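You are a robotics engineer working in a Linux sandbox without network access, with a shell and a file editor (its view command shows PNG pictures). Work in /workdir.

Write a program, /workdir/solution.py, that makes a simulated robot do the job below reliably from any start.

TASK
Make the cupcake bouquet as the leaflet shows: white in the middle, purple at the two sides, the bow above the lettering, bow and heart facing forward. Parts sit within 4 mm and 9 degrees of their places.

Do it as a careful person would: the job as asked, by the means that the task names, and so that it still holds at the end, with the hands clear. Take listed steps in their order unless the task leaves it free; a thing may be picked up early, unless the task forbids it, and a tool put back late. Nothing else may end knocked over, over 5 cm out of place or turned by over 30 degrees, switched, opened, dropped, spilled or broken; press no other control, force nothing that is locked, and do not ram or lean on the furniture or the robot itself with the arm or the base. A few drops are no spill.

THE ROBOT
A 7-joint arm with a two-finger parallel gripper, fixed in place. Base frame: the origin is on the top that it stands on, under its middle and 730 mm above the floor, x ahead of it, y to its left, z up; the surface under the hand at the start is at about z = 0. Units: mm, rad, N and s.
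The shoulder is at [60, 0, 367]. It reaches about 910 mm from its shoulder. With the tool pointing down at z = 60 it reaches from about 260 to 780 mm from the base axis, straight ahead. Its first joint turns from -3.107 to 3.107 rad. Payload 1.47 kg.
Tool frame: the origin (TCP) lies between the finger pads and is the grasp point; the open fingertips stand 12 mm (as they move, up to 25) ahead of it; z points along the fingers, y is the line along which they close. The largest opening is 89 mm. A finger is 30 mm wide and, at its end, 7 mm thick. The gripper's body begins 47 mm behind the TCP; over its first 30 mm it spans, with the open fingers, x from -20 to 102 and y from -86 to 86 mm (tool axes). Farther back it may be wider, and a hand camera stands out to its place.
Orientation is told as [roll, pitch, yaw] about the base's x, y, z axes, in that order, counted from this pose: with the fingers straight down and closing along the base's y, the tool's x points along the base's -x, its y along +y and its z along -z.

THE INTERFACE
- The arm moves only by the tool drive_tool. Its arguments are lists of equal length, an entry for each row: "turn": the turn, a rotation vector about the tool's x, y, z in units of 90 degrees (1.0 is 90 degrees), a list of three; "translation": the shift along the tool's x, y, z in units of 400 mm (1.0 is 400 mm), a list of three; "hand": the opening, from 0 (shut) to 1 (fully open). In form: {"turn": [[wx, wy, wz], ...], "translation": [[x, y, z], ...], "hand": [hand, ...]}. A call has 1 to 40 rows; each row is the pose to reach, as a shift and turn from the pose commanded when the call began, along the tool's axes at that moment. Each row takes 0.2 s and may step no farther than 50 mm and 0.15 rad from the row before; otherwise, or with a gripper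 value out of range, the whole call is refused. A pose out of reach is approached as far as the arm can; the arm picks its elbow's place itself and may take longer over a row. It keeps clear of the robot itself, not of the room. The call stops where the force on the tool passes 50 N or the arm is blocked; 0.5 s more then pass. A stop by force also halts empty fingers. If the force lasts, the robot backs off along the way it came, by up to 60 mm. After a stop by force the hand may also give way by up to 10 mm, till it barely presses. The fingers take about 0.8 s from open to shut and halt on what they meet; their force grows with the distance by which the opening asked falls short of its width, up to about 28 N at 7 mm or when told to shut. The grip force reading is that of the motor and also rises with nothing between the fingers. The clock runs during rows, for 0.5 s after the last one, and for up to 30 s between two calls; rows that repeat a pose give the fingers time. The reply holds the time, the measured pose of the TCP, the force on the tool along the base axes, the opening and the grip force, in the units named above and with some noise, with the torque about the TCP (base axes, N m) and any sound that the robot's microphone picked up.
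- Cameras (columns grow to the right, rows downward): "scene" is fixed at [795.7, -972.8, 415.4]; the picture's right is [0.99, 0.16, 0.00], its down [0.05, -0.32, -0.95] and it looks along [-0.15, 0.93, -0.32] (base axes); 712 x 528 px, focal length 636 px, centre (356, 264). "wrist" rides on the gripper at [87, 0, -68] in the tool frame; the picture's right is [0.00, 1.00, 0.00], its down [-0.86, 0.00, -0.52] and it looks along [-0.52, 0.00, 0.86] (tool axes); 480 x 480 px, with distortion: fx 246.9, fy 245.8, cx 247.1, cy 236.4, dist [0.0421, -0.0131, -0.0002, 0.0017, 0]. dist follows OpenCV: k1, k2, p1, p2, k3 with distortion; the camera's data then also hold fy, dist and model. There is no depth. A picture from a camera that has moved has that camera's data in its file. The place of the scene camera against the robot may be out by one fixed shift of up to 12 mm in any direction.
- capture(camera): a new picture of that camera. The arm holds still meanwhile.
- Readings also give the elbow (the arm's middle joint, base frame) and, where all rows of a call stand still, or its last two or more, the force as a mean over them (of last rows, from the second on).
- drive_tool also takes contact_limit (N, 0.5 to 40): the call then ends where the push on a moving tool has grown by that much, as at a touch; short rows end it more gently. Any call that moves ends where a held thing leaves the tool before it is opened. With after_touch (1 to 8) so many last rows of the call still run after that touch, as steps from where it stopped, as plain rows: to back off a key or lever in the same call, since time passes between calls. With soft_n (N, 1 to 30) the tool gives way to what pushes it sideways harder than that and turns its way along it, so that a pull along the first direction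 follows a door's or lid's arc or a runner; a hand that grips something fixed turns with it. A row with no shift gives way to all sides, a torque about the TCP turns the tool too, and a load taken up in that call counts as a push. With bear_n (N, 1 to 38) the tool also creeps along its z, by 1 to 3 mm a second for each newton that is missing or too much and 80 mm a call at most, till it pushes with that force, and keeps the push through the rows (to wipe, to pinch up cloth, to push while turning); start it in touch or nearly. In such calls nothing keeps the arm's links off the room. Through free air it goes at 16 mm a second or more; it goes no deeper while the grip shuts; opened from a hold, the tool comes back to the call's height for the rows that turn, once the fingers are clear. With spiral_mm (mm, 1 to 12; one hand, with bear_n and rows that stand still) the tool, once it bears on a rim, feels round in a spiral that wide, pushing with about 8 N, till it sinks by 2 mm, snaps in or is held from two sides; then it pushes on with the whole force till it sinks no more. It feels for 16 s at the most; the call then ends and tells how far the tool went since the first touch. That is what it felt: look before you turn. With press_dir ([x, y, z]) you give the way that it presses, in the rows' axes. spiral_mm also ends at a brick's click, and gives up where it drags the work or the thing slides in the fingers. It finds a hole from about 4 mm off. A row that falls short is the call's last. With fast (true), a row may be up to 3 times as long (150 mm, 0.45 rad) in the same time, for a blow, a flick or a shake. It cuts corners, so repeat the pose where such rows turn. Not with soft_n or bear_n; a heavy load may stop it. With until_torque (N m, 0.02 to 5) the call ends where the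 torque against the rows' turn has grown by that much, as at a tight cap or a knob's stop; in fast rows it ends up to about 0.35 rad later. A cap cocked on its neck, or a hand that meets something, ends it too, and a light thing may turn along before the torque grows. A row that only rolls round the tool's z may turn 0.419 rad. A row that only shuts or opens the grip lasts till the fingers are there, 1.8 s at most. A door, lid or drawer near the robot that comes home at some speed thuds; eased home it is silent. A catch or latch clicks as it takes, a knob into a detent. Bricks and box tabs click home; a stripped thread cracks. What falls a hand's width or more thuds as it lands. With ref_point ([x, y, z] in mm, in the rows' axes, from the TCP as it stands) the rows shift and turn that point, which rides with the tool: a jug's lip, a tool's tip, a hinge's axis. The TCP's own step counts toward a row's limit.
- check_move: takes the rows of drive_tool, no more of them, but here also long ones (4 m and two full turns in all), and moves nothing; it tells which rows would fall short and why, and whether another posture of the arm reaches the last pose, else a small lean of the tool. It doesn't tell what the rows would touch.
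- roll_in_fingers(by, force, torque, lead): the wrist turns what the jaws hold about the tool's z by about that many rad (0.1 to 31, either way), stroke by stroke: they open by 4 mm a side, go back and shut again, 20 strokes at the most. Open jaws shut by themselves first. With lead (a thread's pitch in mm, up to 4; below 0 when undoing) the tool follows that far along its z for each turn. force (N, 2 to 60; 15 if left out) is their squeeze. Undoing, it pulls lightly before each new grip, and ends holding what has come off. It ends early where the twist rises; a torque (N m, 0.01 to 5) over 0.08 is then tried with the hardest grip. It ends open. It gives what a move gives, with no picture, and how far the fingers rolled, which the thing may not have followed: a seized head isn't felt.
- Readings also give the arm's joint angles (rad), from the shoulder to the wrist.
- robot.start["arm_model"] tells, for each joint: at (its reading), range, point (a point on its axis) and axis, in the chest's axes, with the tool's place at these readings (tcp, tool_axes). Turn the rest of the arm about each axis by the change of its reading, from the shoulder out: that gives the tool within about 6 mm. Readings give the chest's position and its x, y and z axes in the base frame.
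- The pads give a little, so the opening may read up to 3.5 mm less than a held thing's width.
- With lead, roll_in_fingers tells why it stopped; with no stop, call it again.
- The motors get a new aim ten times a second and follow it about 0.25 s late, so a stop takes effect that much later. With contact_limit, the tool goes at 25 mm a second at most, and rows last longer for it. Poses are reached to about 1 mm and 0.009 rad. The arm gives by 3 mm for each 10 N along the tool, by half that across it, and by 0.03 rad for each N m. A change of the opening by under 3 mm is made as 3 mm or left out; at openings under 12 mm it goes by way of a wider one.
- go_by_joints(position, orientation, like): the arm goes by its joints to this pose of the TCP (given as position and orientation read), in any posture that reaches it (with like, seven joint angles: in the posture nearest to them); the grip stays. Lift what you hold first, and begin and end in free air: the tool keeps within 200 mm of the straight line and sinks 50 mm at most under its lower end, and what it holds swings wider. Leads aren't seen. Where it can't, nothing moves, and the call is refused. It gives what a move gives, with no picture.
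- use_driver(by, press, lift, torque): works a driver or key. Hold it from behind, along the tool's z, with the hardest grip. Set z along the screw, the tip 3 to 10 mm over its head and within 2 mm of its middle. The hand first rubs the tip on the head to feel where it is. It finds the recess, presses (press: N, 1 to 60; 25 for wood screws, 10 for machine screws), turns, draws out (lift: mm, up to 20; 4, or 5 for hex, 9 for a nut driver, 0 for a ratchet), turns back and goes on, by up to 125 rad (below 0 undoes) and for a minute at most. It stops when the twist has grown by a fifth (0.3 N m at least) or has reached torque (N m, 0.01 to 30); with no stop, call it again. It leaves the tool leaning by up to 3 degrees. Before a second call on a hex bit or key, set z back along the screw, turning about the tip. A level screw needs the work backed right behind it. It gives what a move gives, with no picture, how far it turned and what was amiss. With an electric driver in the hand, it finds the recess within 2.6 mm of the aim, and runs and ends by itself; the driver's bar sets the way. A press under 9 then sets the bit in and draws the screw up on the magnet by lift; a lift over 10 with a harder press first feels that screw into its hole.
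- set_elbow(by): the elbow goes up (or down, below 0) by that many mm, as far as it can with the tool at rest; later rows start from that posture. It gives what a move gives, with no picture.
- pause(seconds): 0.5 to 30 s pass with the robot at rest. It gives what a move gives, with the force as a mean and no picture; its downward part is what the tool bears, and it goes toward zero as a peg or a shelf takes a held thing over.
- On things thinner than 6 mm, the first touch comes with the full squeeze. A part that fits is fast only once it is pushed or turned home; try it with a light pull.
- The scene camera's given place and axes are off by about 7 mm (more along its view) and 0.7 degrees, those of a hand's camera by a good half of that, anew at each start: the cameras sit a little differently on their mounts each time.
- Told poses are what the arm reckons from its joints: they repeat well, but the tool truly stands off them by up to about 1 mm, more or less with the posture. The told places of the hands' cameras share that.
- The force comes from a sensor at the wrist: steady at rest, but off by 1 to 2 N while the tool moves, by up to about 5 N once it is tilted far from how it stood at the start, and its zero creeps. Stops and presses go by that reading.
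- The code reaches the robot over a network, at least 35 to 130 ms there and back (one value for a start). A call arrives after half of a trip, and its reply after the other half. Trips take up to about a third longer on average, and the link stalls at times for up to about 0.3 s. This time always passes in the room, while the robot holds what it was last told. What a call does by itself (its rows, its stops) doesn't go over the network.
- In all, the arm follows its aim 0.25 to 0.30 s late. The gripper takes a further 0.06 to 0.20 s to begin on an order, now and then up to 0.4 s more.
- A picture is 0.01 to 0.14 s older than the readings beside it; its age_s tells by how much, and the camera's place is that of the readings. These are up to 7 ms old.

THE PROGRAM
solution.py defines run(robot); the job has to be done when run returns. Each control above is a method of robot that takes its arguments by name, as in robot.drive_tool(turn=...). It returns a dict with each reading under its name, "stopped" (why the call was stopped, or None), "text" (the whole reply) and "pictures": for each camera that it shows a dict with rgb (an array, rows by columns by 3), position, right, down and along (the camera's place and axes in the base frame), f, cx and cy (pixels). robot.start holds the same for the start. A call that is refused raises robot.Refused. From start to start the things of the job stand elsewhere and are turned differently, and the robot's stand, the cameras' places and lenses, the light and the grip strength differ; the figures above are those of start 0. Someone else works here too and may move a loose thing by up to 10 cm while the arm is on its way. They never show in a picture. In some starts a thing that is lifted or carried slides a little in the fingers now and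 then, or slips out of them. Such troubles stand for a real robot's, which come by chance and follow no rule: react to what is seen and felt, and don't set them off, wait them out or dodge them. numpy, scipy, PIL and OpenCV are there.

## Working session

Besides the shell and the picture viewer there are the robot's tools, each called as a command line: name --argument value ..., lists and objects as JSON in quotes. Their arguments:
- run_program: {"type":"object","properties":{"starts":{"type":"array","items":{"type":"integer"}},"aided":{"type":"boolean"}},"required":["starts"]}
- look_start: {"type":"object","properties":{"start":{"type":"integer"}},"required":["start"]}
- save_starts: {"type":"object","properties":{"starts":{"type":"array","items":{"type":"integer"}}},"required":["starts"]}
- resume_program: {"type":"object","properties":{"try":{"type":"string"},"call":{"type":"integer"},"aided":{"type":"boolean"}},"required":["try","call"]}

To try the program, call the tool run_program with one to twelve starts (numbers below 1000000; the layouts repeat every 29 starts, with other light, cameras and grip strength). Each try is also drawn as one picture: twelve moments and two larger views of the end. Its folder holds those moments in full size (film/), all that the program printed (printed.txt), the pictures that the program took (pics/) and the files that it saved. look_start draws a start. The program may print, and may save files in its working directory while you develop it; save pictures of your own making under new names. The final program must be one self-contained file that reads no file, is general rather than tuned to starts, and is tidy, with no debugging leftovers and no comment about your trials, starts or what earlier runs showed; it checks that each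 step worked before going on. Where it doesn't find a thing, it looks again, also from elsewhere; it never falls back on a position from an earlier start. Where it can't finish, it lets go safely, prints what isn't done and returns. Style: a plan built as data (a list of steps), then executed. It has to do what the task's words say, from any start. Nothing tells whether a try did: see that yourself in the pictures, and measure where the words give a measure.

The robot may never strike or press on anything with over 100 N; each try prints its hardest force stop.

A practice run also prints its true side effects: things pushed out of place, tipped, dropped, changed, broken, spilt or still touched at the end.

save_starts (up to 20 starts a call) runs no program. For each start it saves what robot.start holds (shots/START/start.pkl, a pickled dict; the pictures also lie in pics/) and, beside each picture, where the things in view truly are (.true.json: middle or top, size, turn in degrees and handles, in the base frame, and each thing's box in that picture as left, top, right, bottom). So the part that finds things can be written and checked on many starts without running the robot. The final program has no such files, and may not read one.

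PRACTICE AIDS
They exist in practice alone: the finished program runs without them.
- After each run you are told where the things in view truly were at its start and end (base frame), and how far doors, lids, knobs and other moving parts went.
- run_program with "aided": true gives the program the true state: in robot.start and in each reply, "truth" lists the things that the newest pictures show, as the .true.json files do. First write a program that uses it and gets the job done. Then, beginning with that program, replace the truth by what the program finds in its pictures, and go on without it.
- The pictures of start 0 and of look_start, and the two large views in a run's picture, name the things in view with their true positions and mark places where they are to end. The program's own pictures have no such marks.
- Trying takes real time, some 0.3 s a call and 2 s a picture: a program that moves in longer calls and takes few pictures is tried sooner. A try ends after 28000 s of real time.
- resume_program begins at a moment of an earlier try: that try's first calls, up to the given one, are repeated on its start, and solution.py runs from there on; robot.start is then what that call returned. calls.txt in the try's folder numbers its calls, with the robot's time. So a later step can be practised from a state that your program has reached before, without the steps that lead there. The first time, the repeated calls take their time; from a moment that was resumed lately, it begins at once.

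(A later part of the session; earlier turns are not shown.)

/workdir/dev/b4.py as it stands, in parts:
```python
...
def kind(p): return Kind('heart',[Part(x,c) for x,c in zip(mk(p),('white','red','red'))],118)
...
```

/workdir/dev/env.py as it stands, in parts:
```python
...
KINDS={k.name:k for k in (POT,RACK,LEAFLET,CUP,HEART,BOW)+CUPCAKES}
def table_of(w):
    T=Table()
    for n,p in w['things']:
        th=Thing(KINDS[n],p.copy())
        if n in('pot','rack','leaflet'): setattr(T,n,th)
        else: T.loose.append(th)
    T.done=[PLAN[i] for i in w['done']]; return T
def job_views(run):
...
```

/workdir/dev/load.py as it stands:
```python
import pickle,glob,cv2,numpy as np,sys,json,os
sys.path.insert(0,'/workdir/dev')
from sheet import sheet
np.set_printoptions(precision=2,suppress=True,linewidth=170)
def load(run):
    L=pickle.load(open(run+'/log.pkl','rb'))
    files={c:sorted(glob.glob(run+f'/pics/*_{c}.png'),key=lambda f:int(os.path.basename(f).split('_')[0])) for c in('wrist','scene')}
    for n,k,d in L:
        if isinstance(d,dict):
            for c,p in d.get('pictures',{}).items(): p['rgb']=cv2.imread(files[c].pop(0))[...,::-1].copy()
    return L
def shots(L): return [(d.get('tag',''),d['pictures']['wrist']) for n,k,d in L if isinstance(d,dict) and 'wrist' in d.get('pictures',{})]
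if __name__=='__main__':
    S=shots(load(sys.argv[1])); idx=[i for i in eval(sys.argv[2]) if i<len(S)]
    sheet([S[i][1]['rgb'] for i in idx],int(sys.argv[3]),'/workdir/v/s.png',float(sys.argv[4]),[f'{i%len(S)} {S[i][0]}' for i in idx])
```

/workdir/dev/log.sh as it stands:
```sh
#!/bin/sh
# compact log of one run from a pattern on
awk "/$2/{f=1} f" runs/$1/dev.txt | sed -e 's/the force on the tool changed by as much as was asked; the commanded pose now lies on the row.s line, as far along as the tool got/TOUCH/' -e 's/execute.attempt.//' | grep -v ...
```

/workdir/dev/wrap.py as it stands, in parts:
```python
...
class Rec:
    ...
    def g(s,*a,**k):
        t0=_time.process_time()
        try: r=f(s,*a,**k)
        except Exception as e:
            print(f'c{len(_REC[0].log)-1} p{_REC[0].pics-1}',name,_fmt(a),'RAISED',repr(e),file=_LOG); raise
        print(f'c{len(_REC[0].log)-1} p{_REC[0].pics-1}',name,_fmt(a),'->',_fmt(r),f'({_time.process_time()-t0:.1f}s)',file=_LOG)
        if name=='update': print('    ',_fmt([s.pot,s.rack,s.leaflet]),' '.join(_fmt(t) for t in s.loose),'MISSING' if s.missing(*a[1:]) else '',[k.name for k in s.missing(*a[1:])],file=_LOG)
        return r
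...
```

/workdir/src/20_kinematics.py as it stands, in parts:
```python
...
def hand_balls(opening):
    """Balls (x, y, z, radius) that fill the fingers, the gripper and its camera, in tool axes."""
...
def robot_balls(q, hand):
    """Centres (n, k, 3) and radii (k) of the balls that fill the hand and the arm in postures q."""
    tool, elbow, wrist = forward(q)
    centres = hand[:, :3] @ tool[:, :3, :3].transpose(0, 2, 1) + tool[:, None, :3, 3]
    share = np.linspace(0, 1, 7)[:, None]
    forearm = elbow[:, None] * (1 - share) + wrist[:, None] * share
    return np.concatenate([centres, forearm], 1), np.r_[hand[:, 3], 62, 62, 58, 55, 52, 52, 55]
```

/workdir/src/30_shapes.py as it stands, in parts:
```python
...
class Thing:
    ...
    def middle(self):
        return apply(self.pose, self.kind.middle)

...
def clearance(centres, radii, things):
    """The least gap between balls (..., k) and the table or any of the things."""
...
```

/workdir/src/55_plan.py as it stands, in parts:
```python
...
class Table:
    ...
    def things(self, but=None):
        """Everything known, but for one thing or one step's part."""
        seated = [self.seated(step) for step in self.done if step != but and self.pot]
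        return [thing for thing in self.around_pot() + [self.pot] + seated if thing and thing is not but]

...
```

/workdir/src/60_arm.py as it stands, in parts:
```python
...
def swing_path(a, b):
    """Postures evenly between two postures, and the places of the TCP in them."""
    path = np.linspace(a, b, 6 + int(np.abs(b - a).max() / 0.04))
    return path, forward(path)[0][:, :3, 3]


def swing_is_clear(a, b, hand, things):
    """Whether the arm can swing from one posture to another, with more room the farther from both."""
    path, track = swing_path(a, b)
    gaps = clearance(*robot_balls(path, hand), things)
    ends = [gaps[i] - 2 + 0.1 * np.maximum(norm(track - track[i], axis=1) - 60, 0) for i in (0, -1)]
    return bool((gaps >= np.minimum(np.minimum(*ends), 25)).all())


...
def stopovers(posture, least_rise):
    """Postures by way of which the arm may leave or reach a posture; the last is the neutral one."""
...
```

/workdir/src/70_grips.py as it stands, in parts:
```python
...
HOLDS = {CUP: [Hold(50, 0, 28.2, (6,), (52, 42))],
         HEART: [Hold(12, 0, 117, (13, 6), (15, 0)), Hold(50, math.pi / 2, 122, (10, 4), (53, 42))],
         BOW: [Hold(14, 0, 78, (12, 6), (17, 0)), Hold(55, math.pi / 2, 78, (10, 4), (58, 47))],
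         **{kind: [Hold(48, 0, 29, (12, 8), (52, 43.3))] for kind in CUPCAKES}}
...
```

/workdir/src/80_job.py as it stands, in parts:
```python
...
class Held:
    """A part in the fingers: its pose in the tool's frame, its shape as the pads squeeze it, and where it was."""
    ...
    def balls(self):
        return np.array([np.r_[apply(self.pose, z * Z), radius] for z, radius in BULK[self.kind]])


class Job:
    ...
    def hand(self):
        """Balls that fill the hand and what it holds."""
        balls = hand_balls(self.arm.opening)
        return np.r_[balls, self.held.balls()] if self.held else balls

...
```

```bash
cd /workdir && dev/log.sh 036_start21 "c24[0-9] " 16 140 | grep -v "attempt\|check"; cat > dev/r3.py <<'E'
from env import *
np.set_printoptions(precision=2,suppress=True,linewidth=170)
G=job_views('runs/'+sys.argv[1]); c=int(sys.argv[2]); v=G(c); T=table_of(v.world); q=np.array([d['joint angles'] for n,k,d in G.L[:c] if isinstance(d,dict) and 'joint angles' in d][-1])
name,P=v.world['held']; kind=KINDS[name]; H=Held(Thing(kind,np.eye(4)),HOLDS[kind][0],P,v.op); hand=np.r_[hand_balls(v.op),H.balls()]
print(q,v.tool[:3,3],'x',v.tool[:3,0],'z',v.tool[:3,2])
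def who(qq):
    C,R=robot_balls(qq[None],hand); g={o.kind.name+str(o.middle.round()):clearance(C[0][:,None],R[:,None],[o]) for o in T.things()}; k=min(g,key=lambda k:g[k].min()); i=g[k].argmin()
    return k,g[k].min().round(1),hand[i] if i<len(hand) else 'arm'
print(who(q))
for s in stopovers(q,0):
    path,tr=swing_path(q,s); g=clearance(*robot_balls(path,hand),T.things()); print(tr[-1].round(),swing_is_clear(q,s,hand,T.things()),g[::max(1,len(g)//8)].round(),who(path[g.argmin()]))
E
python3 dev/r3.py 036_start21 267
```

```text
   held 0.57 43.5 2.4 [0.16 0.37 2.78] [-0.05  0.06  0.03] NOTE
   pot 0.66 [ 0.01 -0.12 -0.   -0.   -0.   -0.02]
   held 0.52 44.1 1.7 [-0.04  0.05 -0.03] [-0.02 -0.77  0.01] 
   pot 0.58 [ 0.05 -0.19  0.06  0.   -0.   -0.01]
   held 0.32 44.1 1.4 [-0.01  0.   -0.01] [ 0.   -0.01  0.  ] NOTE
c252 p80 insert [purple cupcake@right] -> True (1.9s)
   seat purple cupcake right 1 score 0.61 tilt 2.9 2.9 [ 0.81 -0.27  0.52] 
   grip cost 7.6 w 48 open 64 lean 15 [-0.81 -0.1  -0.18  2.89  0.51  0.48  0.89]
c257 p82 sight [<pink cupcake [ 241.4 -186.3   32.1] t0.1> [V]] -> 0.72 (0.1s)
c260 p83 sight [<pink cupcake [ 242.2 -184.7   30.6] t0.1> [V V]] -> 0.62 (0.4s)
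   held 0.59 44.5 1.3 [0.34 0.11 0.36] [-0.02 -0.88 -0.  ] 
c267 p84 insert [pink cupcake@back left] RAISED NoWay('the arm has no clear way')
c267 p84 insert [pink cupcake@back left] RAISED NoWay('the arm has no clear way')
[-0.67 -0.02 -0.19  2.91  0.76  0.38  0.75] [ 239.68 -187.1    96.23] x [-0.67 -0.69 -0.26] z [ 0.18  0.18 -0.97]
('stem cup[ 318. -186.  109.]', np.float64(22.8), array([ -8.  , -28.75,  -7.62,   7.5 ]))
[ 239. -186.  156.] False [23. 19. 16. 14. 13. 11. 11. 12. 15. 18. 18. 17. 18. 18.] ('stem cup[ 318. -186.  109.]', np.float64(10.5), array([-11.5 , -25.75,  19.88,   3.8 ]))
[ 259. -208.  156.] False [23. 18. 14. 12.  9.  6.  6.  6.  7.  7.  9. 12. 16.] ('stem cup[ 318. -186.  109.]', np.float64(5.6), array([-11.5 , -25.75,  19.88,   3.8 ]))
[ 239. -186.  226.] False [23. 10.  3.  3.  7. 18. 32. 37. 40. 28.] ('stem cup[ 318. -186.  109.]', np.float64(2.7), array([ 4.46,  0.  , 29.69, 23.  ]))
[ 283. -233.  226.] False [23.  8. -3. -7.  2. 18. 34. 45. 45.] ('stem cup[ 318. -186.  109.]', np.float64(-7.1), array([ 4.46,  0.  , 29.69, 23.  ]))
[ 239. -186.  326.] False [23. -1. -8. 12. 36. 45. 45. 28. 10. -5.] ('stem cup[ 318. -186.  109.]', np.float64(-8.0), array([ 4.46,  0.  , 29.69, 23.  ]))
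[ 317. -268.  326.] False [ 23.  -4. -13.   8.  22.  43.  45.  45.  45.] ('stem cup[ 318. -186.  109.]', np.float64(-14.1), array([ 4.46,  0.  , 29.69, 23.  ]))
[ 487. -416.  633.] False [23.  2. 20. 45. 45. 45. 45. 45. 45. 45.] ('stem cup[ 318. -186.  109.]', np.float64(2.4), array([ 0.83,  0.  , 16.16, 26.  ]))
[ 351. -303.  440.] False [ 23. -12. -14.  -3.  14.  45.  45.  45.  45.  45.  45.] ('stem cup[ 318. -186.  109.]', np.float64(-20.3), array([ 4.46,  0.  , 29.69, 23.  ]))
```

```bash
cd /workdir && ls && wc -l src/* && cat src/10_geometry.py src/20_kinematics.py src/30_shapes.py
```

```text
dev
mont.py
pics
runs
shots
solution.py
src
start0
v
   91 src/10_geometry.py
  103 src/20_kinematics.py
  155 src/30_shapes.py
  296 src/40_vision.py
  168 src/50_search.py
  146 src/55_plan.py
  157 src/60_arm.py
  134 src/70_grips.py
  565 src/80_job.py
 1815 total
"""Builds the cupcake bouquet: seven stem cups, seven cupcakes, then the heart and the bow.

Everything is found with the wrist camera, by fitting shape models to the edges in its pictures.
Grips and paths are chosen with a model of the arm and of what stands on the table.
Lengths are in mm, angles in rad, forces in N.
"""
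import contextlib
import copy
import functools
import itertools
import math
from collections import Counter, namedtuple

import cv2
import numpy as np
from scipy.optimize import minimize
from scipy.spatial.transform import Rotation


# ---------------------------------------------------------------- poses (4 x 4 matrices)

X, Y, Z = np.eye(3)
DEG = math.pi / 180


def unit(v):
    v = np.asarray(v, float)
    return v / (np.linalg.norm(v, axis=-1, keepdims=True) + 1e-12)


def wrap(angle):
    return (angle + math.pi) % (2 * math.pi) - math.pi


def around(count):
    return np.arange(count) * 2 * math.pi / count


def about(axis, angle):
    """Rotation matrices about coordinate axis 0, 1 or 2."""
    angle = np.asarray(angle, float)
    i, j = (axis + 1) % 3, (axis + 2) % 3
    m = np.zeros(angle.shape + (3, 3))
    m[..., axis, axis] = 1
    m[..., i, i] = m[..., j, j] = np.cos(angle)
    m[..., j, i] = np.sin(angle)
    m[..., i, j] = -m[..., j, i]
    return m


def pose(place=(0, 0, 0), axes=np.eye(3)):
    place = np.asarray(place, float)
    t = np.zeros(np.broadcast_shapes(place.shape[:-1], axes.shape[:-2]) + (4, 4))
    t[..., :3, :3], t[..., :3, 3], t[..., 3, 3] = axes, place, 1
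    return t


def turn(axis, angle):
    return pose(axes=about(axis, angle))


def twist(vector):
    """The pose given by a shift and a rotation vector."""
    return pose(vector[:3], Rotation.from_rotvec(vector[3:6]).as_matrix())


def untwist(t):
    return np.r_[t[:3, 3], Rotation.from_matrix(t[:3, :3]).as_rotvec()]


def axes_along(z, x_hint):
    z = unit(z)
    x = unit(x_hint - z * (x_hint @ z))
    return np.c_[x, np.cross(z, x), z]


def apply(t, points):
    return np.asarray(points, float) @ t[:3, :3].T + t[:3, 3]


def angle_between(a, b):
    return math.acos(np.clip(unit(a) @ unit(b), -1, 1))


def apart(a, b):
    """Distance and angle between two poses."""
    step = untwist(inv(a) @ b)
    return norm(step[:3]), norm(step[3:])


inv, norm = np.linalg.inv, np.linalg.norm


# ---------------------------------------------------------------- the arm's shape

SHOULDER = np.array([60.0, 0, 367])
UPPER_ARM = np.array([52.5, 0, 293])
FOREARM = np.array([-77.5, 0, 342.5])
WRIST_TO_TCP = np.array([-76.0, 0, 246.8])
FLANGE_AXES = np.diag([-1.0, -1, 1])
DOWN_AXES = np.diag([-1.0, 1, -1])
JOINT_MIN = np.array([-3.054, -2.024, -3.054, 0.4, -3.054, -1.658, -3.054])  # 0.4: elbow straight
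JOINT_MAX = np.array([3.054, 2.059, 3.054, 3.159, 3.054, 3.106, 3.054])
FULL_OPENING = 89.0


def forward(q):
    """Tool pose, elbow and wrist for joint angles (..., 7)."""
    q = np.moveaxis(np.asarray(q, float), -1, 0)
    upper = about(2, q[0]) @ about(1, q[1]) @ about(2, q[2])
    fore = upper @ about(1, q[3])
    hand = fore @ about(2, q[4]) @ about(1, q[5])
    elbow = SHOULDER + upper @ UPPER_ARM
    wrist = elbow + fore @ FOREARM
    return pose(wrist + hand @ WRIST_TO_TCP, hand @ about(2, q[6]) @ FLANGE_AXES), elbow, wrist


def joint_solutions(tools, samples):
    """Postures for tool poses (n, 4, 4), sampled over the last joint, and the pose each is for."""
    index = np.repeat(np.arange(len(tools)), samples)
    q7 = np.tile(np.linspace(-2.95, 2.95, samples), len(tools))
    hand = tools[index, :3, :3] @ FLANGE_AXES @ about(2, -q7)
    reach = np.einsum('nji,nj->ni', hand, tools[index, :3, 3] - SHOULDER) - WRIST_TO_TCP
    a, b = norm(UPPER_ARM), norm(FOREARM)
    with np.errstate(invalid='ignore', divide='ignore'):
        bend = np.arccos(((reach ** 2).sum(1) - a * a - b * b) / (2 * a * b))
        q4 = angle_between(UPPER_ARM, FOREARM) + bend
        span = about(1, -q4) @ UPPER_ARM + FOREARM
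        roll = np.arcsin(-reach[:, 1] / span[:, 0])
    ok = np.isfinite(roll)
    index, q7, hand, reach, q4, span, roll = (v[ok] for v in (index, q7, hand, reach, q4, span, roll))
    found = []
    for q5 in (roll, wrap(math.pi - roll)):
        q6 = wrap(np.arctan2(span[:, 0] * np.cos(q5), span[:, 2]) - np.arctan2(reach[:, 0], reach[:, 2]))
        m = hand @ about(1, -q6) @ about(2, -q5) @ about(1, -q4)
        for s in (1, -1):
            found.append(np.c_[np.arctan2(s * m[:, 1, 2], s * m[:, 0, 2]),
                               s * np.arccos(np.clip(m[:, 2, 2], -1, 1)),
                               np.arctan2(s * m[:, 2, 1], -s * m[:, 2, 0]), q4, q5, q6, q7])
    q, index = np.vstack(found), np.tile(index, 4)
    ok = (joint_room(q) > 0.08).all(1)
    return q[ok], index[ok]


def joint_room(q):
    return np.minimum(q - JOINT_MIN, JOINT_MAX - q)


def awkwardness(q):
    """Low with the elbow up, the wrist bent forward and every joint far from its ends."""
    cramped = (np.maximum(0, 1 - joint_room(q) / 0.45) ** 2).sum(-1)
    straight = np.exp(-(np.maximum(q[..., 5] + 0.17, 0) / 0.3) ** 2)
    return 1.5 * q[..., 2] ** 2 + 0.25 * q[..., 4] ** 2 + 0.03 * q[..., 6] ** 2 + 4 * cramped + 3 * straight


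def postures(tools, near=None, samples=90):
    """The best posture for each tool pose, if asked close to a given one; NaN where there is none."""
    tools = np.asarray(tools)
    q, index = joint_solutions(tools, samples)
    cost = awkwardness(q)
    if near is not None:
        cost = 0.1 * cost + ((q - np.broadcast_to(near, (len(tools), 7))[index]) ** 2).sum(1)
    order = np.lexsort((cost, index))
    solved, first = np.unique(index[order], return_index=True)
    best = np.full((len(tools), 7), np.nan)
    best[solved] = q[order[first]]
    return best


def fingertip(opening):
    """How far ahead of the TCP the fingertips stand: they swing on links 55 mm long."""
    return math.sqrt(55 ** 2 - (opening / 2 - 9) ** 2) - 30


def hand_balls(opening):
    """Balls (x, y, z, radius) that fill the fingers, the gripper and its camera, in tool axes."""
    half, tip = opening / 2, fingertip(opening)
    finger = [(x, half + 3.5, tip - back, 3.8) for x in (-11.5, -4, 4, 11.5) for back in (3.5, 10)]
    finger += [(x, half + 6.5, tip - back, 7.5) for x in (-8, 8) for back in (19, 31)]
    finger += [(x, half + 11, tip - 46, 11) for x in (-5, 5)]
    finger += [(0, half + 21, tip - 64, 12), (0, half + 32, tip - 85, 11)]
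    side = finger + [(0, 31, -68, 24), (0, 40, -58, 14), (0, 22, -100, 31), (0, 15, -135, 37)]
    middle = [(0, 0, -68, 24), (-38, 0, -100, 22), (-38, 0, -120, 22), (93, 0, -78, 23),
              (68, 0, -104, 10), (50, 0, -122, 10), (0, 0, -175, 41), (0, 0, -215, 43), (0, 0, -255, 45)]
    return np.array(side + [(x, -y, z, r) for x, y, z, r in side] + middle, float)


def robot_balls(q, hand):
    """Centres (n, k, 3) and radii (k) of the balls that fill the hand and the arm in postures q."""
    tool, elbow, wrist = forward(q)
    centres = hand[:, :3] @ tool[:, :3, :3].transpose(0, 2, 1) + tool[:, None, :3, 3]
    share = np.linspace(0, 1, 7)[:, None]
    forearm = elbow[:, None] * (1 - share) + wrist[:, None] * share
    return np.concatenate([centres, forearm], 1), np.r_[hand[:, 3], 62, 62, 58, 55, 52, 52, 55]


# ---------------------------------------------------------------- shapes, made of convex parts

DIRECTIONS = np.array([Z, -Z] + [about(2, a) @ about(1, b) @ Z for a in around(24) for b in around(24)[1:12]])
FAR = 45.0  # clearances above this are not told apart


class Part:
    """A convex piece of a thing. The outlines of traced parts are sought in the pictures.

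    A part of the colour 'hollow' is the dark mouth of an opening and is seen from one side only.
    """

    def __init__(self, points, colour=None, traced=True, facing=None, layer=0):
        self.points, self.colour, self.facing, self.layer = points, colour, facing, layer
        self.traced = traced and colour is not None
        self.centre = (points.min(0) + points.max(0)) / 2
        self.radius = norm(points - self.centre, axis=1).max()
        self.support = (points @ DIRECTIONS.T).max(0)

    def moved(self, t):
        facing = None if self.facing is None else t[:3, :3] @ self.facing
        return Part(apply(t, self.points), self.colour, self.traced, facing, self.layer)


def lathe(*profile, sides=32):
    return np.array([(r * math.cos(a), r * math.sin(a), z) for r, z in profile for a in around(sides)])


def block(xs, ys, zs):
    return np.array(list(itertools.product(xs, ys, zs)), float)


def slab(outline, thickness, side=1, bevel=0):
    outline = np.array(outline, float)
    face = outline - unit(outline - outline.mean(0)) * bevel
    return np.array([(side * x, y * s, z) for ring, y in ((outline, thickness / 2 - bevel), (face, thickness / 2))
                     for x, z in ring for s in (1, -1)])


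class Kind:
    """A sort of thing. Its frame has the origin at its foot and z along its axis."""

    def __init__(self, name, parts, middle):
        self.name, self.parts, self.middle = name, parts, np.array([0, 0, middle], float)
        self.radius = max(norm(p.points - self.middle, axis=1).max() for p in parts)


class Thing:
    def __init__(self, kind, at):
        self.kind, self.pose = kind, at

    @property
    def middle(self):
        return apply(self.pose, self.kind.middle)

    @property
    def axis(self):
        return self.pose[:3, 2]

    @property
    def tilt(self):
        return angle_between(self.axis, Z)


def socket(azimuth, radius, height, tilt):
    """The frame of a socket's mouth on the pot, whose lettering faces -y."""
    return turn(2, (azimuth + 90) * DEG) @ pose((0, -radius, height), about(0, tilt * DEG))


ROUND_SOCKETS = {'right': socket(0, 66.2, 99.9, 24), 'back right': socket(60, 66.2, 99.9, 24),
                 'back left': socket(120, 66.2, 99.9, 24), 'left': socket(180, 66.2, 99.9, 24),
                 'front left': socket(240, 66.2, 99.9, 24), 'front right': socket(300, 66.2, 99.9, 24),
                 'middle': socket(0, 0, 117.5, 0)}
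SQUARE_SOCKETS = {'back': socket(90, 66.8, 96.9, 0), 'front': socket(270, 81.4, 92.3, 35)}
SOCKETS = {**ROUND_SOCKETS, **SQUARE_SOCKETS}


def pot_parts():
    parts = [Part(lathe((66, 0), (81, 62), (81, 69))),
             Part(lathe((74.7, 69.0), (56, 80), (38, 87), (19, 91.5), sides=64), 'olive', layer=-20)]
    for name, mouth in SOCKETS.items():
        if name in ROUND_SOCKETS:
            tube, hole = lathe((8.5, -24), (8.5, 0)), lathe((4.6, -2.7))
        else:
            tube, hole = block((-6.5, 6.5), (-6.5, 6.5), (-25, 0)), block((-3.25, 3.25), (-3.25, 3.25), [-2.2])
        parts += [Part(apply(mouth, tube), 'green', traced=False),
                  Part(apply(mouth, hole), 'hollow', facing=mouth[:3, 2])]
    return parts


def cupcake(colour):
    return Kind(colour + ' cupcake', [Part(lathe((17.5, 0), (24.4, 27), (23.4, 30)), 'golden'),
                                      Part(lathe((23.2, 32.4), (23.6, 34.2), (21.6, 40), (12, 46)), colour)], 28)


@functools.cache
def as_seated(kind):
    """What shows of a part in its place: a cupcake's foot is hidden, and its foil case mirrors the cup."""
    if kind not in CUPCAKES:
        return kind
    case, cake = lathe((20.3, 11), (23.9, 25)), lathe((23.9, 25), (24.4, 27), (23.4, 30))
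    return Kind(kind.name, [Part(case), Part(cake, 'golden'), kind.parts[1]], 28)


def shaft(length):
    return Part(block((-2.8, 2.8), (-2.8, 2.8), (0, length)), 'white')


HEART_LOBE = [(0, 92.6), (22.3, 115), (24.7, 122.6), (22.2, 129.6), (17.5, 133.1), (12.2, 134.6), (6.5, 132.4), (0, 127)]
BOW_WING = [(2.8, 74.5), (21.8, 65.6), (27, 70), (27.1, 88), (22.7, 90.8), (3.3, 82.4)]
BOW_KNOT = [(x, z) for x in (-5.2, 5.2) for z in (71.6, 83.4)]
BOW_TAIL = [(1.7, 73), (6.3, 54.5), (16.4, 55.1), (5.7, 73.4)]
SHEET = pose((0, -96, 0), about(0, 59 * DEG))
POSTS = [(x, y) for x in (-70, 0, 70, 140) for y in (-37, 37)] + [(-145, 37)]

POT = Kind('pot', pot_parts(), 80)
CUP = Kind('stem cup', [Part(lathe((4, 0), (4, 20)), 'green'), Part(lathe((24.8, 20.2), (25.1, 36.2)), 'green'),
                        Part(lathe((22.6, 36.2)), 'hollow', facing=Z)], 28.5)
CUPCAKES = WHITE, PINK, PURPLE = cupcake('white'), cupcake('pink'), cupcake('purple')
HEART = Kind('heart', [shaft(94)] + [Part(slab(HEART_LOBE, 12, side), 'red') for side in (1, -1)], 120)
BOW = Kind('bow', [shaft(72), Part(slab(BOW_KNOT, 13.4, bevel=2.2), 'pink')]
           + [Part(points, 'pink') for side in (1, -1)
              for points in (slab(BOW_WING, 11.4, side, 2.2), slab(BOW_TAIL, 2.8, side))], 78)
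PICKS = HEART, BOW
BULK = {CUP: [(6, 7), (28, 27)], HEART: [(5, 6), (30, 8), (55, 8), (80, 10), (115, 29)],  # balls: height, radius
        BOW: [(5, 6), (30, 8), (77, 31)], **{kind: [(14, 23), (28, 26)] for kind in CUPCAKES}}
RACK = Kind('rack', [Part(block((-170, 170), (-70, 70), (0, 8)), 'wood', layer=-200)]
            + [Part(lathe((10, 8), (10, 30), sides=12) + (x, y, 0), 'wood', traced=False) for x, y in POSTS], 8)
LEAFLET = Kind('leaflet', [Part(np.r_[apply(SHEET, block((-218, 218), (-4, 310), (0, 6))),
                                      block((-218, 218), [102], [0])], layer=-40)], 130)
FINGERS = Kind('fingers', [part for s in (1, -1) for part in (
    Part(block((-14.8, 14.8), (s * 44.4, s * 52), (-12, 12.1)), 'black'),
    Part(block((-20, 20), (s * 41, s * 65), (-28, -8)), layer=100))], 0)
STAND = Thing(Kind('stand', [Part(points) for points in (
    block((-130, 141), (-126, 216), (85, 119)), lathe((112, 0), (112, 85)),
    lathe((64, 119), (52, 300)) + (60, 0, 0), lathe((80, 300), (80, 430)) + (60, 0, 0),
    lathe((32, 119), (32, 1500)) + (-100, 170, 0))], 200), np.eye(4))


def clearance(centres, radii, things):
    """The least gap between balls (..., k) and the table or any of the things."""
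    radii = np.broadcast_to(radii, centres.shape[:-1]).ravel()
    flat = centres.reshape(-1, 3)
    gap = np.minimum(flat[:, 2] - radii, FAR)
    for thing in things:
        near = np.flatnonzero(norm(flat - thing.middle, axis=1) - radii - thing.kind.radius < gap)
        local = apply(inv(thing.pose), flat[near])
        for part in thing.kind.parts:
            close = norm(local - part.centre, axis=1) - radii[near] - part.radius < gap[near]
            if part.facing is None and close.any():
                i = near[close]
                gap[i] = np.minimum(gap[i], (local[close] @ DIRECTIONS.T - part.support).max(1) - radii[i])
    return gap.reshape(centres.shape[:-1]).min(-1)
```

```bash
cd /workdir && cat src/55_plan.py src/60_arm.py
```

```text
# ---------------------------------------------------------------- the plan, in the leaflet's order

Step = namedtuple('Step', 'stage kind socket')

PLAN = [Step(1, CUP, name) for name in ROUND_SOCKETS] + [
    Step(2, PURPLE, 'left'),
    Step(2, PURPLE, 'right'),
    Step(2, PINK, 'back left'),
    Step(2, PINK, 'back right'),
    Step(2, PINK, 'front left'),
    Step(2, PINK, 'front right'),
    Step(2, WHITE, 'middle'),
    Step(3, HEART, 'back'),
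    Step(3, BOW, 'front')]

FOOT_HEIGHT = {CUP: -20, HEART: -22, BOW: -22, WHITE: 3, PINK: 3, PURPLE: 3}  # over the socket's mouth
SEAT_DEPTH = {CUP: 20, HEART: 22, BOW: 22, WHITE: 13, PINK: 13, PURPLE: 13}  # how far a part goes in
NUDGES = [(0, 0), (3.3, 0), (-3.3, 0), (6.6, 0), (-6.6, 0), (0, 2), (0, -2)]  # aims in turn: along the pads, across them
SAG = {BOW: turn(0, 1.7 * DEG), **{kind: pose((0, -2.2, 0.5), about(0, 1.5 * DEG)) for kind in CUPCAKES}}


def seat(step):
    """Where a step's part belongs, in the pot's frame."""
    return SOCKETS[step.socket] @ pose(FOOT_HEIGHT[step.kind] * Z)


def at_rest(step):
    """Where it comes to rest: in a leaning seat with some play, a part settles against the lower wall."""
    return seat(step) @ SAG[step.kind] if step.kind in SAG and step.socket != 'middle' else seat(step)


def in_place(thing, wanted):
    """Whether a part sits within 4 mm and 9 degrees. A pick's head sways by 3 mm more, as its stick has play."""
    sway, turned = (3, apart(thing.pose, wanted.pose)[1]) if thing.kind in PICKS else (0, 0)
    return (norm(thing.middle - wanted.middle) < 4 + sway and angle_between(thing.axis, wanted.axis) < 9 * DEG
            and min(turned, math.pi - turned) < 9 * DEG)


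# ---------------------------------------------------------------- what stands on the table

class Table:
    def __init__(self):
        self.pot = self.rack = self.leaflet = None
        self.loose = []
        self.done = []
        self.ground = []  # places where parts have stood, and so where there is table

    def seated(self, step):
        return Thing(as_seated(step.kind), self.pot.pose @ at_rest(step))

    def around_pot(self):
        return [thing for thing in [STAND, self.rack, self.leaflet] + self.loose if thing]

    def things(self, but=None):
        """Everything known, but for one thing or one step's part."""
        seated = [self.seated(step) for step in self.done if step != but and self.pot]
        return [thing for thing in self.around_pot() + [self.pot] + seated if thing and thing is not but]

    def bouquet(self):
        """The pot and all that has been put on it, as one shape."""
        parts = [part.moved(at_rest(step)) for step in self.done for part in as_seated(step.kind).parts]
        return Kind('bouquet', POT.parts + parts, POT.middle[2])

    def missing(self, held=None):
        wanted = Counter(step.kind for step in PLAN if step not in self.done)
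        wanted.update(kind for kind, thing in ((POT, self.pot), (RACK, self.rack), (LEAFLET, self.leaflet)) if not thing)
        return wanted - Counter([thing.kind for thing in self.loose] + [held])

    @staticmethod
    def gone(thing, views, others):
        """Whether the views plainly show that a thing is no longer where it was."""
        colour, area = coverage(thing, [view for view in views if view.shows(thing.middle)], others)
        return area > 300 and colour < 0.45

    def update(self, views, held=None):
        """Takes in what a set of views from above shows, and seeks what is missing."""
        self.update_pot(views)
        for thing in [thing for thing in self.loose + [self.rack] if thing]:
            seeing = [view for view in views if view.shows(thing.middle)]
            others = self.things(but=thing)
            if len(seeing) > 1 and evidence(thing, seeing, others) < 0.25 or self.gone(thing, views, others):
                self.forget(thing)
        for kind in (CUP, LEAFLET, PURPLE, PINK, HEART, BOW, RACK, WHITE):
            if kind is LEAFLET:
                self.leaflet = find_leaflet(views, self.things(but=self.leaflet)) or self.leaflet
            elif kind is RACK:
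                self.rack = self.rack or find_fixture(RACK, views, self.things())
            else:
                self.loose += find_parts(kind, self.missing(held)[kind], views, self.things())
        for kind in self.missing(held) if self.pot and self.ground else ():
            self.search_pot(kind, [view for view in views if view.shows(self.pot.middle)])
        self.ground = self.ground or [thing.middle[:2] for thing in self.loose]
        picks = [thing.middle for thing in self.loose if thing.kind in PICKS]
        if self.rack and picks and apply(inv(self.rack.pose), picks)[:, 0].min() > 50:
            self.rack.pose = self.rack.pose @ turn(2, math.pi)  # the picks stand at the rack's -x end

    def pot_stands_at(self, at, views):
        """Whether the views show the pot, and on the whole what has been put on it, at this pose."""
        seated = [Thing(step.kind, at @ at_rest(step)) for step in self.done]
        bare = evidence(Thing(POT, at), views, self.around_pot() + seated)
        return bare + evidence(Thing(self.bouquet(), at), views, self.around_pot()) > 2 * FAINT

    def update_pot(self, views):
        if self.pot:
            seeing = [view for view in views if view.shows(self.pot.middle)]
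            if not seeing or self.pot_stands_at(self.pot.pose, seeing):
                return
        found = find_fixture(POT, views, self.around_pot(), self.bouquet())
        if found:
            self.pot = Thing(POT, found.pose)

    def search_pot(self, kind, views):
        """Seeks a part that has come down on the pot; if that happens to be its place, the step is done."""
        stages = {step.stage for step in PLAN if step.kind is kind}
        vacant = [step for step in PLAN if step not in self.done and step.stage in stages]
        if not vacant or len(views) < 2:
            return
        known = self.things()
        found = [best_fit([self.seated(step._replace(kind=kind)) for step in vacant], views, known, LOOSE, 10)]
        found += [settle(kind, at[:3, 3], views, known, floor) for floor in (80, 115)
                  for at in candidates(kind, views, known, 3, floor) if norm((at - self.pot.pose)[:2, 3]) < 110]
        thing, score = max(found, key=lambda pair: pair[1])
        print('   on pot NOTE', kind.name, score, apply(inv(self.pot.pose), thing.middle), thing.axis, file=_LOG)
        if score > LIKELY:
            steps = [step for step in vacant if step.kind is kind and in_place(thing, self.seated(step))]
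            self.done.append(steps[0]) if steps else self.loose.append(Thing(kind, thing.pose))

    def refine(self, things, views):
        for thing in filter(None, things):
            seeing = sorted((view for view in views if view.shows(thing.middle)), key=lambda view: norm(view.eye - thing.middle))
            thing.pose = fit(thing, seeing[:5], self.things(but=thing), FLAT if thing is self.rack else LOOSE / 3, 4).pose

    def free_spot(self):
        """A place on the table with room around it, within easy reach."""
        places = np.concatenate([np.linspace(a, b, 5) for a, b in itertools.product(self.ground, self.ground)])
        room = np.min([norm(places - thing.middle[:2], axis=1) - thing.kind.radius
                       for thing in self.things() if thing is not STAND], 0)
        return places[np.argmax(np.minimum(room, 110) - np.abs(norm(places, axis=1) - 520) / 4)]

    def forget(self, thing):
        if thing is self.rack:
            self.rack = None
        else:
            self.loose.remove(thing)


# ---------------------------------------------------------------- moving the arm

RISES = 60, 130, 230  # heights over a pose from which the arm may come down to it


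class Trouble(Exception):
    """Something went wrong in a way that another attempt may mend."""


class NoWay(Trouble):
    """The arm cannot get to a posture."""


class Lost(Trouble):
    """A thing is not where it was thought to be."""

    def __init__(self, kind, place):
        super().__init__(f'the {kind.name} is not where it was')
        self.kind, self.place = kind, place


def neutral(azimuth):
    """A high pose near the column, from which the whole table can be reached."""
    outward = about(2, azimuth) @ X
    return pose(SHOULDER * X + 420 * outward + 440 * Z, axes_along(-Z, outward))


def bearing(place):
    return math.atan2(place[1], place[0] - SHOULDER[0])


def swing_path(a, b):
    """Postures evenly between two postures, and the places of the TCP in them."""
    path = np.linspace(a, b, 6 + int(np.abs(b - a).max() / 0.04))
    return path, forward(path)[0][:, :3, 3]


def swing_is_clear(a, b, hand, things):
    """Whether the arm can swing from one posture to another, with more room the farther from both."""
    path, track = swing_path(a, b)
    gaps = clearance(*robot_balls(path, hand), things)
    ends = [gaps[i] - 2 + 0.1 * np.maximum(norm(track - track[i], axis=1) - 60, 0) for i in (0, -1)]
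    return bool((gaps >= np.minimum(np.minimum(*ends), 25)).all())


def legs(a, b):
    """The ends of the pieces of a swing that are each straight enough, and roll the arm little enough, for one call."""
    _, track = swing_path(a, b)
    line = np.linspace(track[0], track[-1], len(track))
    straight = norm(track - line, axis=1).max() < 160 and track[:, 2].min() > line[:, 2].min() - 35
    if straight and np.abs(b - a)[[2, 4]].max() < 0.75:
        return [b]
    return legs(a, (a + b) / 2) + legs((a + b) / 2, b)


def stopovers(posture, least_rise):
    """Postures by way of which the arm may leave or reach a posture; the last is the neutral one."""
    tool = forward(posture)[0]
    away = about(2, bearing(tool[:3, 3])) @ X * np.clip((500 - norm(tool[:2, 3])) / 400, -0.6, 0.6)
    raised = [pose(way * rise) @ tool for rise in RISES if rise >= least_rise for way in (Z, Z + away)]
    high = postures([neutral(bearing(tool[:3, 3]))])[0]
    return [q for q in (*postures(raised, near=posture), np.r_[high[:4], posture[4:]], high) if np.isfinite(q[0])]


def route(start, goal, hand, things, least_rise):
    """The shortest clear way from one posture to another as a list of postures, or None."""
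    nodes, sides = [start, goal], []
    for end, posture in enumerate((start, goal)):
        stops = stopovers(posture, least_rise)
        direct = [end] if not least_rise or forward(posture)[0][2, 3] > 350 else []
        sides.append(direct + list(range(len(nodes), len(nodes) + len(stops))))
        nodes += stops
    nodes.append((nodes[sides[0][-1]] + nodes[sides[1][-1]]) / 2)
    detours = [], [sides[0][-1]], [sides[1][-1]], [len(nodes) - 1], [sides[0][-1], sides[1][-1]]
    ways = {tuple(dict.fromkeys([0, a, *via, b, 1])) for a in sides[0] for via in detours for b in sides[1]}
    roomy = clearance(*robot_balls(np.array(nodes), hand), things) > 8
    clear = functools.cache(lambda i, j: (j == 1 or roomy[j]) and swing_is_clear(nodes[i], nodes[j], hand, things))
    length = functools.cache(lambda i, j: 0.5 + norm(nodes[i] - nodes[j]))
    for way in sorted(ways, key=lambda way: sum(length(i, j) for i, j in itertools.pairwise(way))):
        if all(clear(i, j) for i, j in itertools.pairwise(way)):
            return [end for i, j in itertools.pairwise(way) for end in legs(nodes[i], nodes[j])]
    return None


class Arm:
    def __init__(self, robot):
        self.robot = robot
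        self.asked = FULL_OPENING
        self.note(robot.start)

    def note(self, reply, aim=None):
        """Takes in the readings. `aim` is the pose last commanded, from which the next rows count."""
        self.tool = pose(reply['position'], Rotation.from_euler('xyz', reply['orientation']).as_matrix() @ DOWN_AXES)
        self.joints = np.array(reply['joint angles'])
        self.opening, self.grip_force = reply['opening'], reply['grip_force']
        self.stopped = reply.get('stopped')
        self.aim = self.tool if aim is None or self.stopped or apart(aim, self.tool)[0] > 4 else aim

    def drive(self, rows, opening, **options):
        self.asked = opening
        reply = self.robot.drive_tool(turn=(rows[:, 3:] / (math.pi / 2)).tolist(), translation=(rows[:, :3] / 400).tolist(),
                                      hand=[float(opening) / FULL_OPENING] * len(rows), **options)
        self.note(reply, None if 'soft_n' in options else self.aim @ twist(rows[-1]))

    def grip(self, opening):
        self.drive(np.zeros((1, 6)), opening)

    def await_steady_grip(self):
        """Waits until the fingers, which may chatter on a soft part, have come to rest."""
        readings = []
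        for _ in range(20):
            readings.append((self.opening, self.grip_force))
            if len(readings) > 2 and (np.ptp(readings[-3:], axis=0) < (0.6, 1.5)).all():
                return
            self.note(self.robot.pause(seconds=0.6), self.aim)

    def slide(self, goal, pace=20.0, **options):
        """Goes straight towards a pose, `pace` mm a row, and tells how far from it the tool ended."""
        step = untwist(inv(self.aim) @ goal)
        count = int(np.clip(math.ceil(max(norm(step[:3]) / pace, norm(step[3:]) / 0.08)), 1, 40))
        self.drive(step * np.arange(1, count + 1)[:, None] / count, self.asked, **options)
        distance, angle = apart(self.tool, goal)
        return max(distance, 60 * angle)

    def bear(self, direction, **forces):
        """Presses in a direction for three seconds, giving way to the sides."""
        self.drive(np.zeros((15, 6)), self.asked, press_dir=(direction @ self.tool[:3, :3]).tolist(), **forces)

    def swing(self, posture):
        """Goes by the joints and tells whether it arrived.

        If that is refused, it feels its way straight there or, if the tool has to turn, goes in two halves.
        """
        goal = forward(posture)[0]
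        orientation = Rotation.from_matrix(goal[:3, :3] @ DOWN_AXES).as_euler('xyz')
        try:
            self.note(self.robot.go_by_joints(position=goal[:3, 3].tolist(), orientation=orientation.tolist(),
                                              like=posture.tolist()), goal)
        except self.robot.Refused:
            distance, angle = apart(self.tool, goal)
            if angle > 15 * DEG:
                return self.swing((self.joints + posture) / 2) and self.swing(posture)
            if distance > 1.2 * RISES[-1] or angle > 3 * DEG:
                raise
            self.slide(goal, pace=5, contact_limit=5)
        return apart(self.tool, goal)[0] < 5

    def travel(self, goal, hand, things):
        """Takes a clear way to a posture, and tells whether the arm arrived or was stopped on the way."""
        for least_rise in (0, *RISES):
            way = route(self.joints, goal, hand, things, least_rise)
            if way:
                with contextlib.suppress(self.robot.Refused):
                    return all(self.swing(posture) for posture in way)
        raise NoWay('the arm has no clear way')
```

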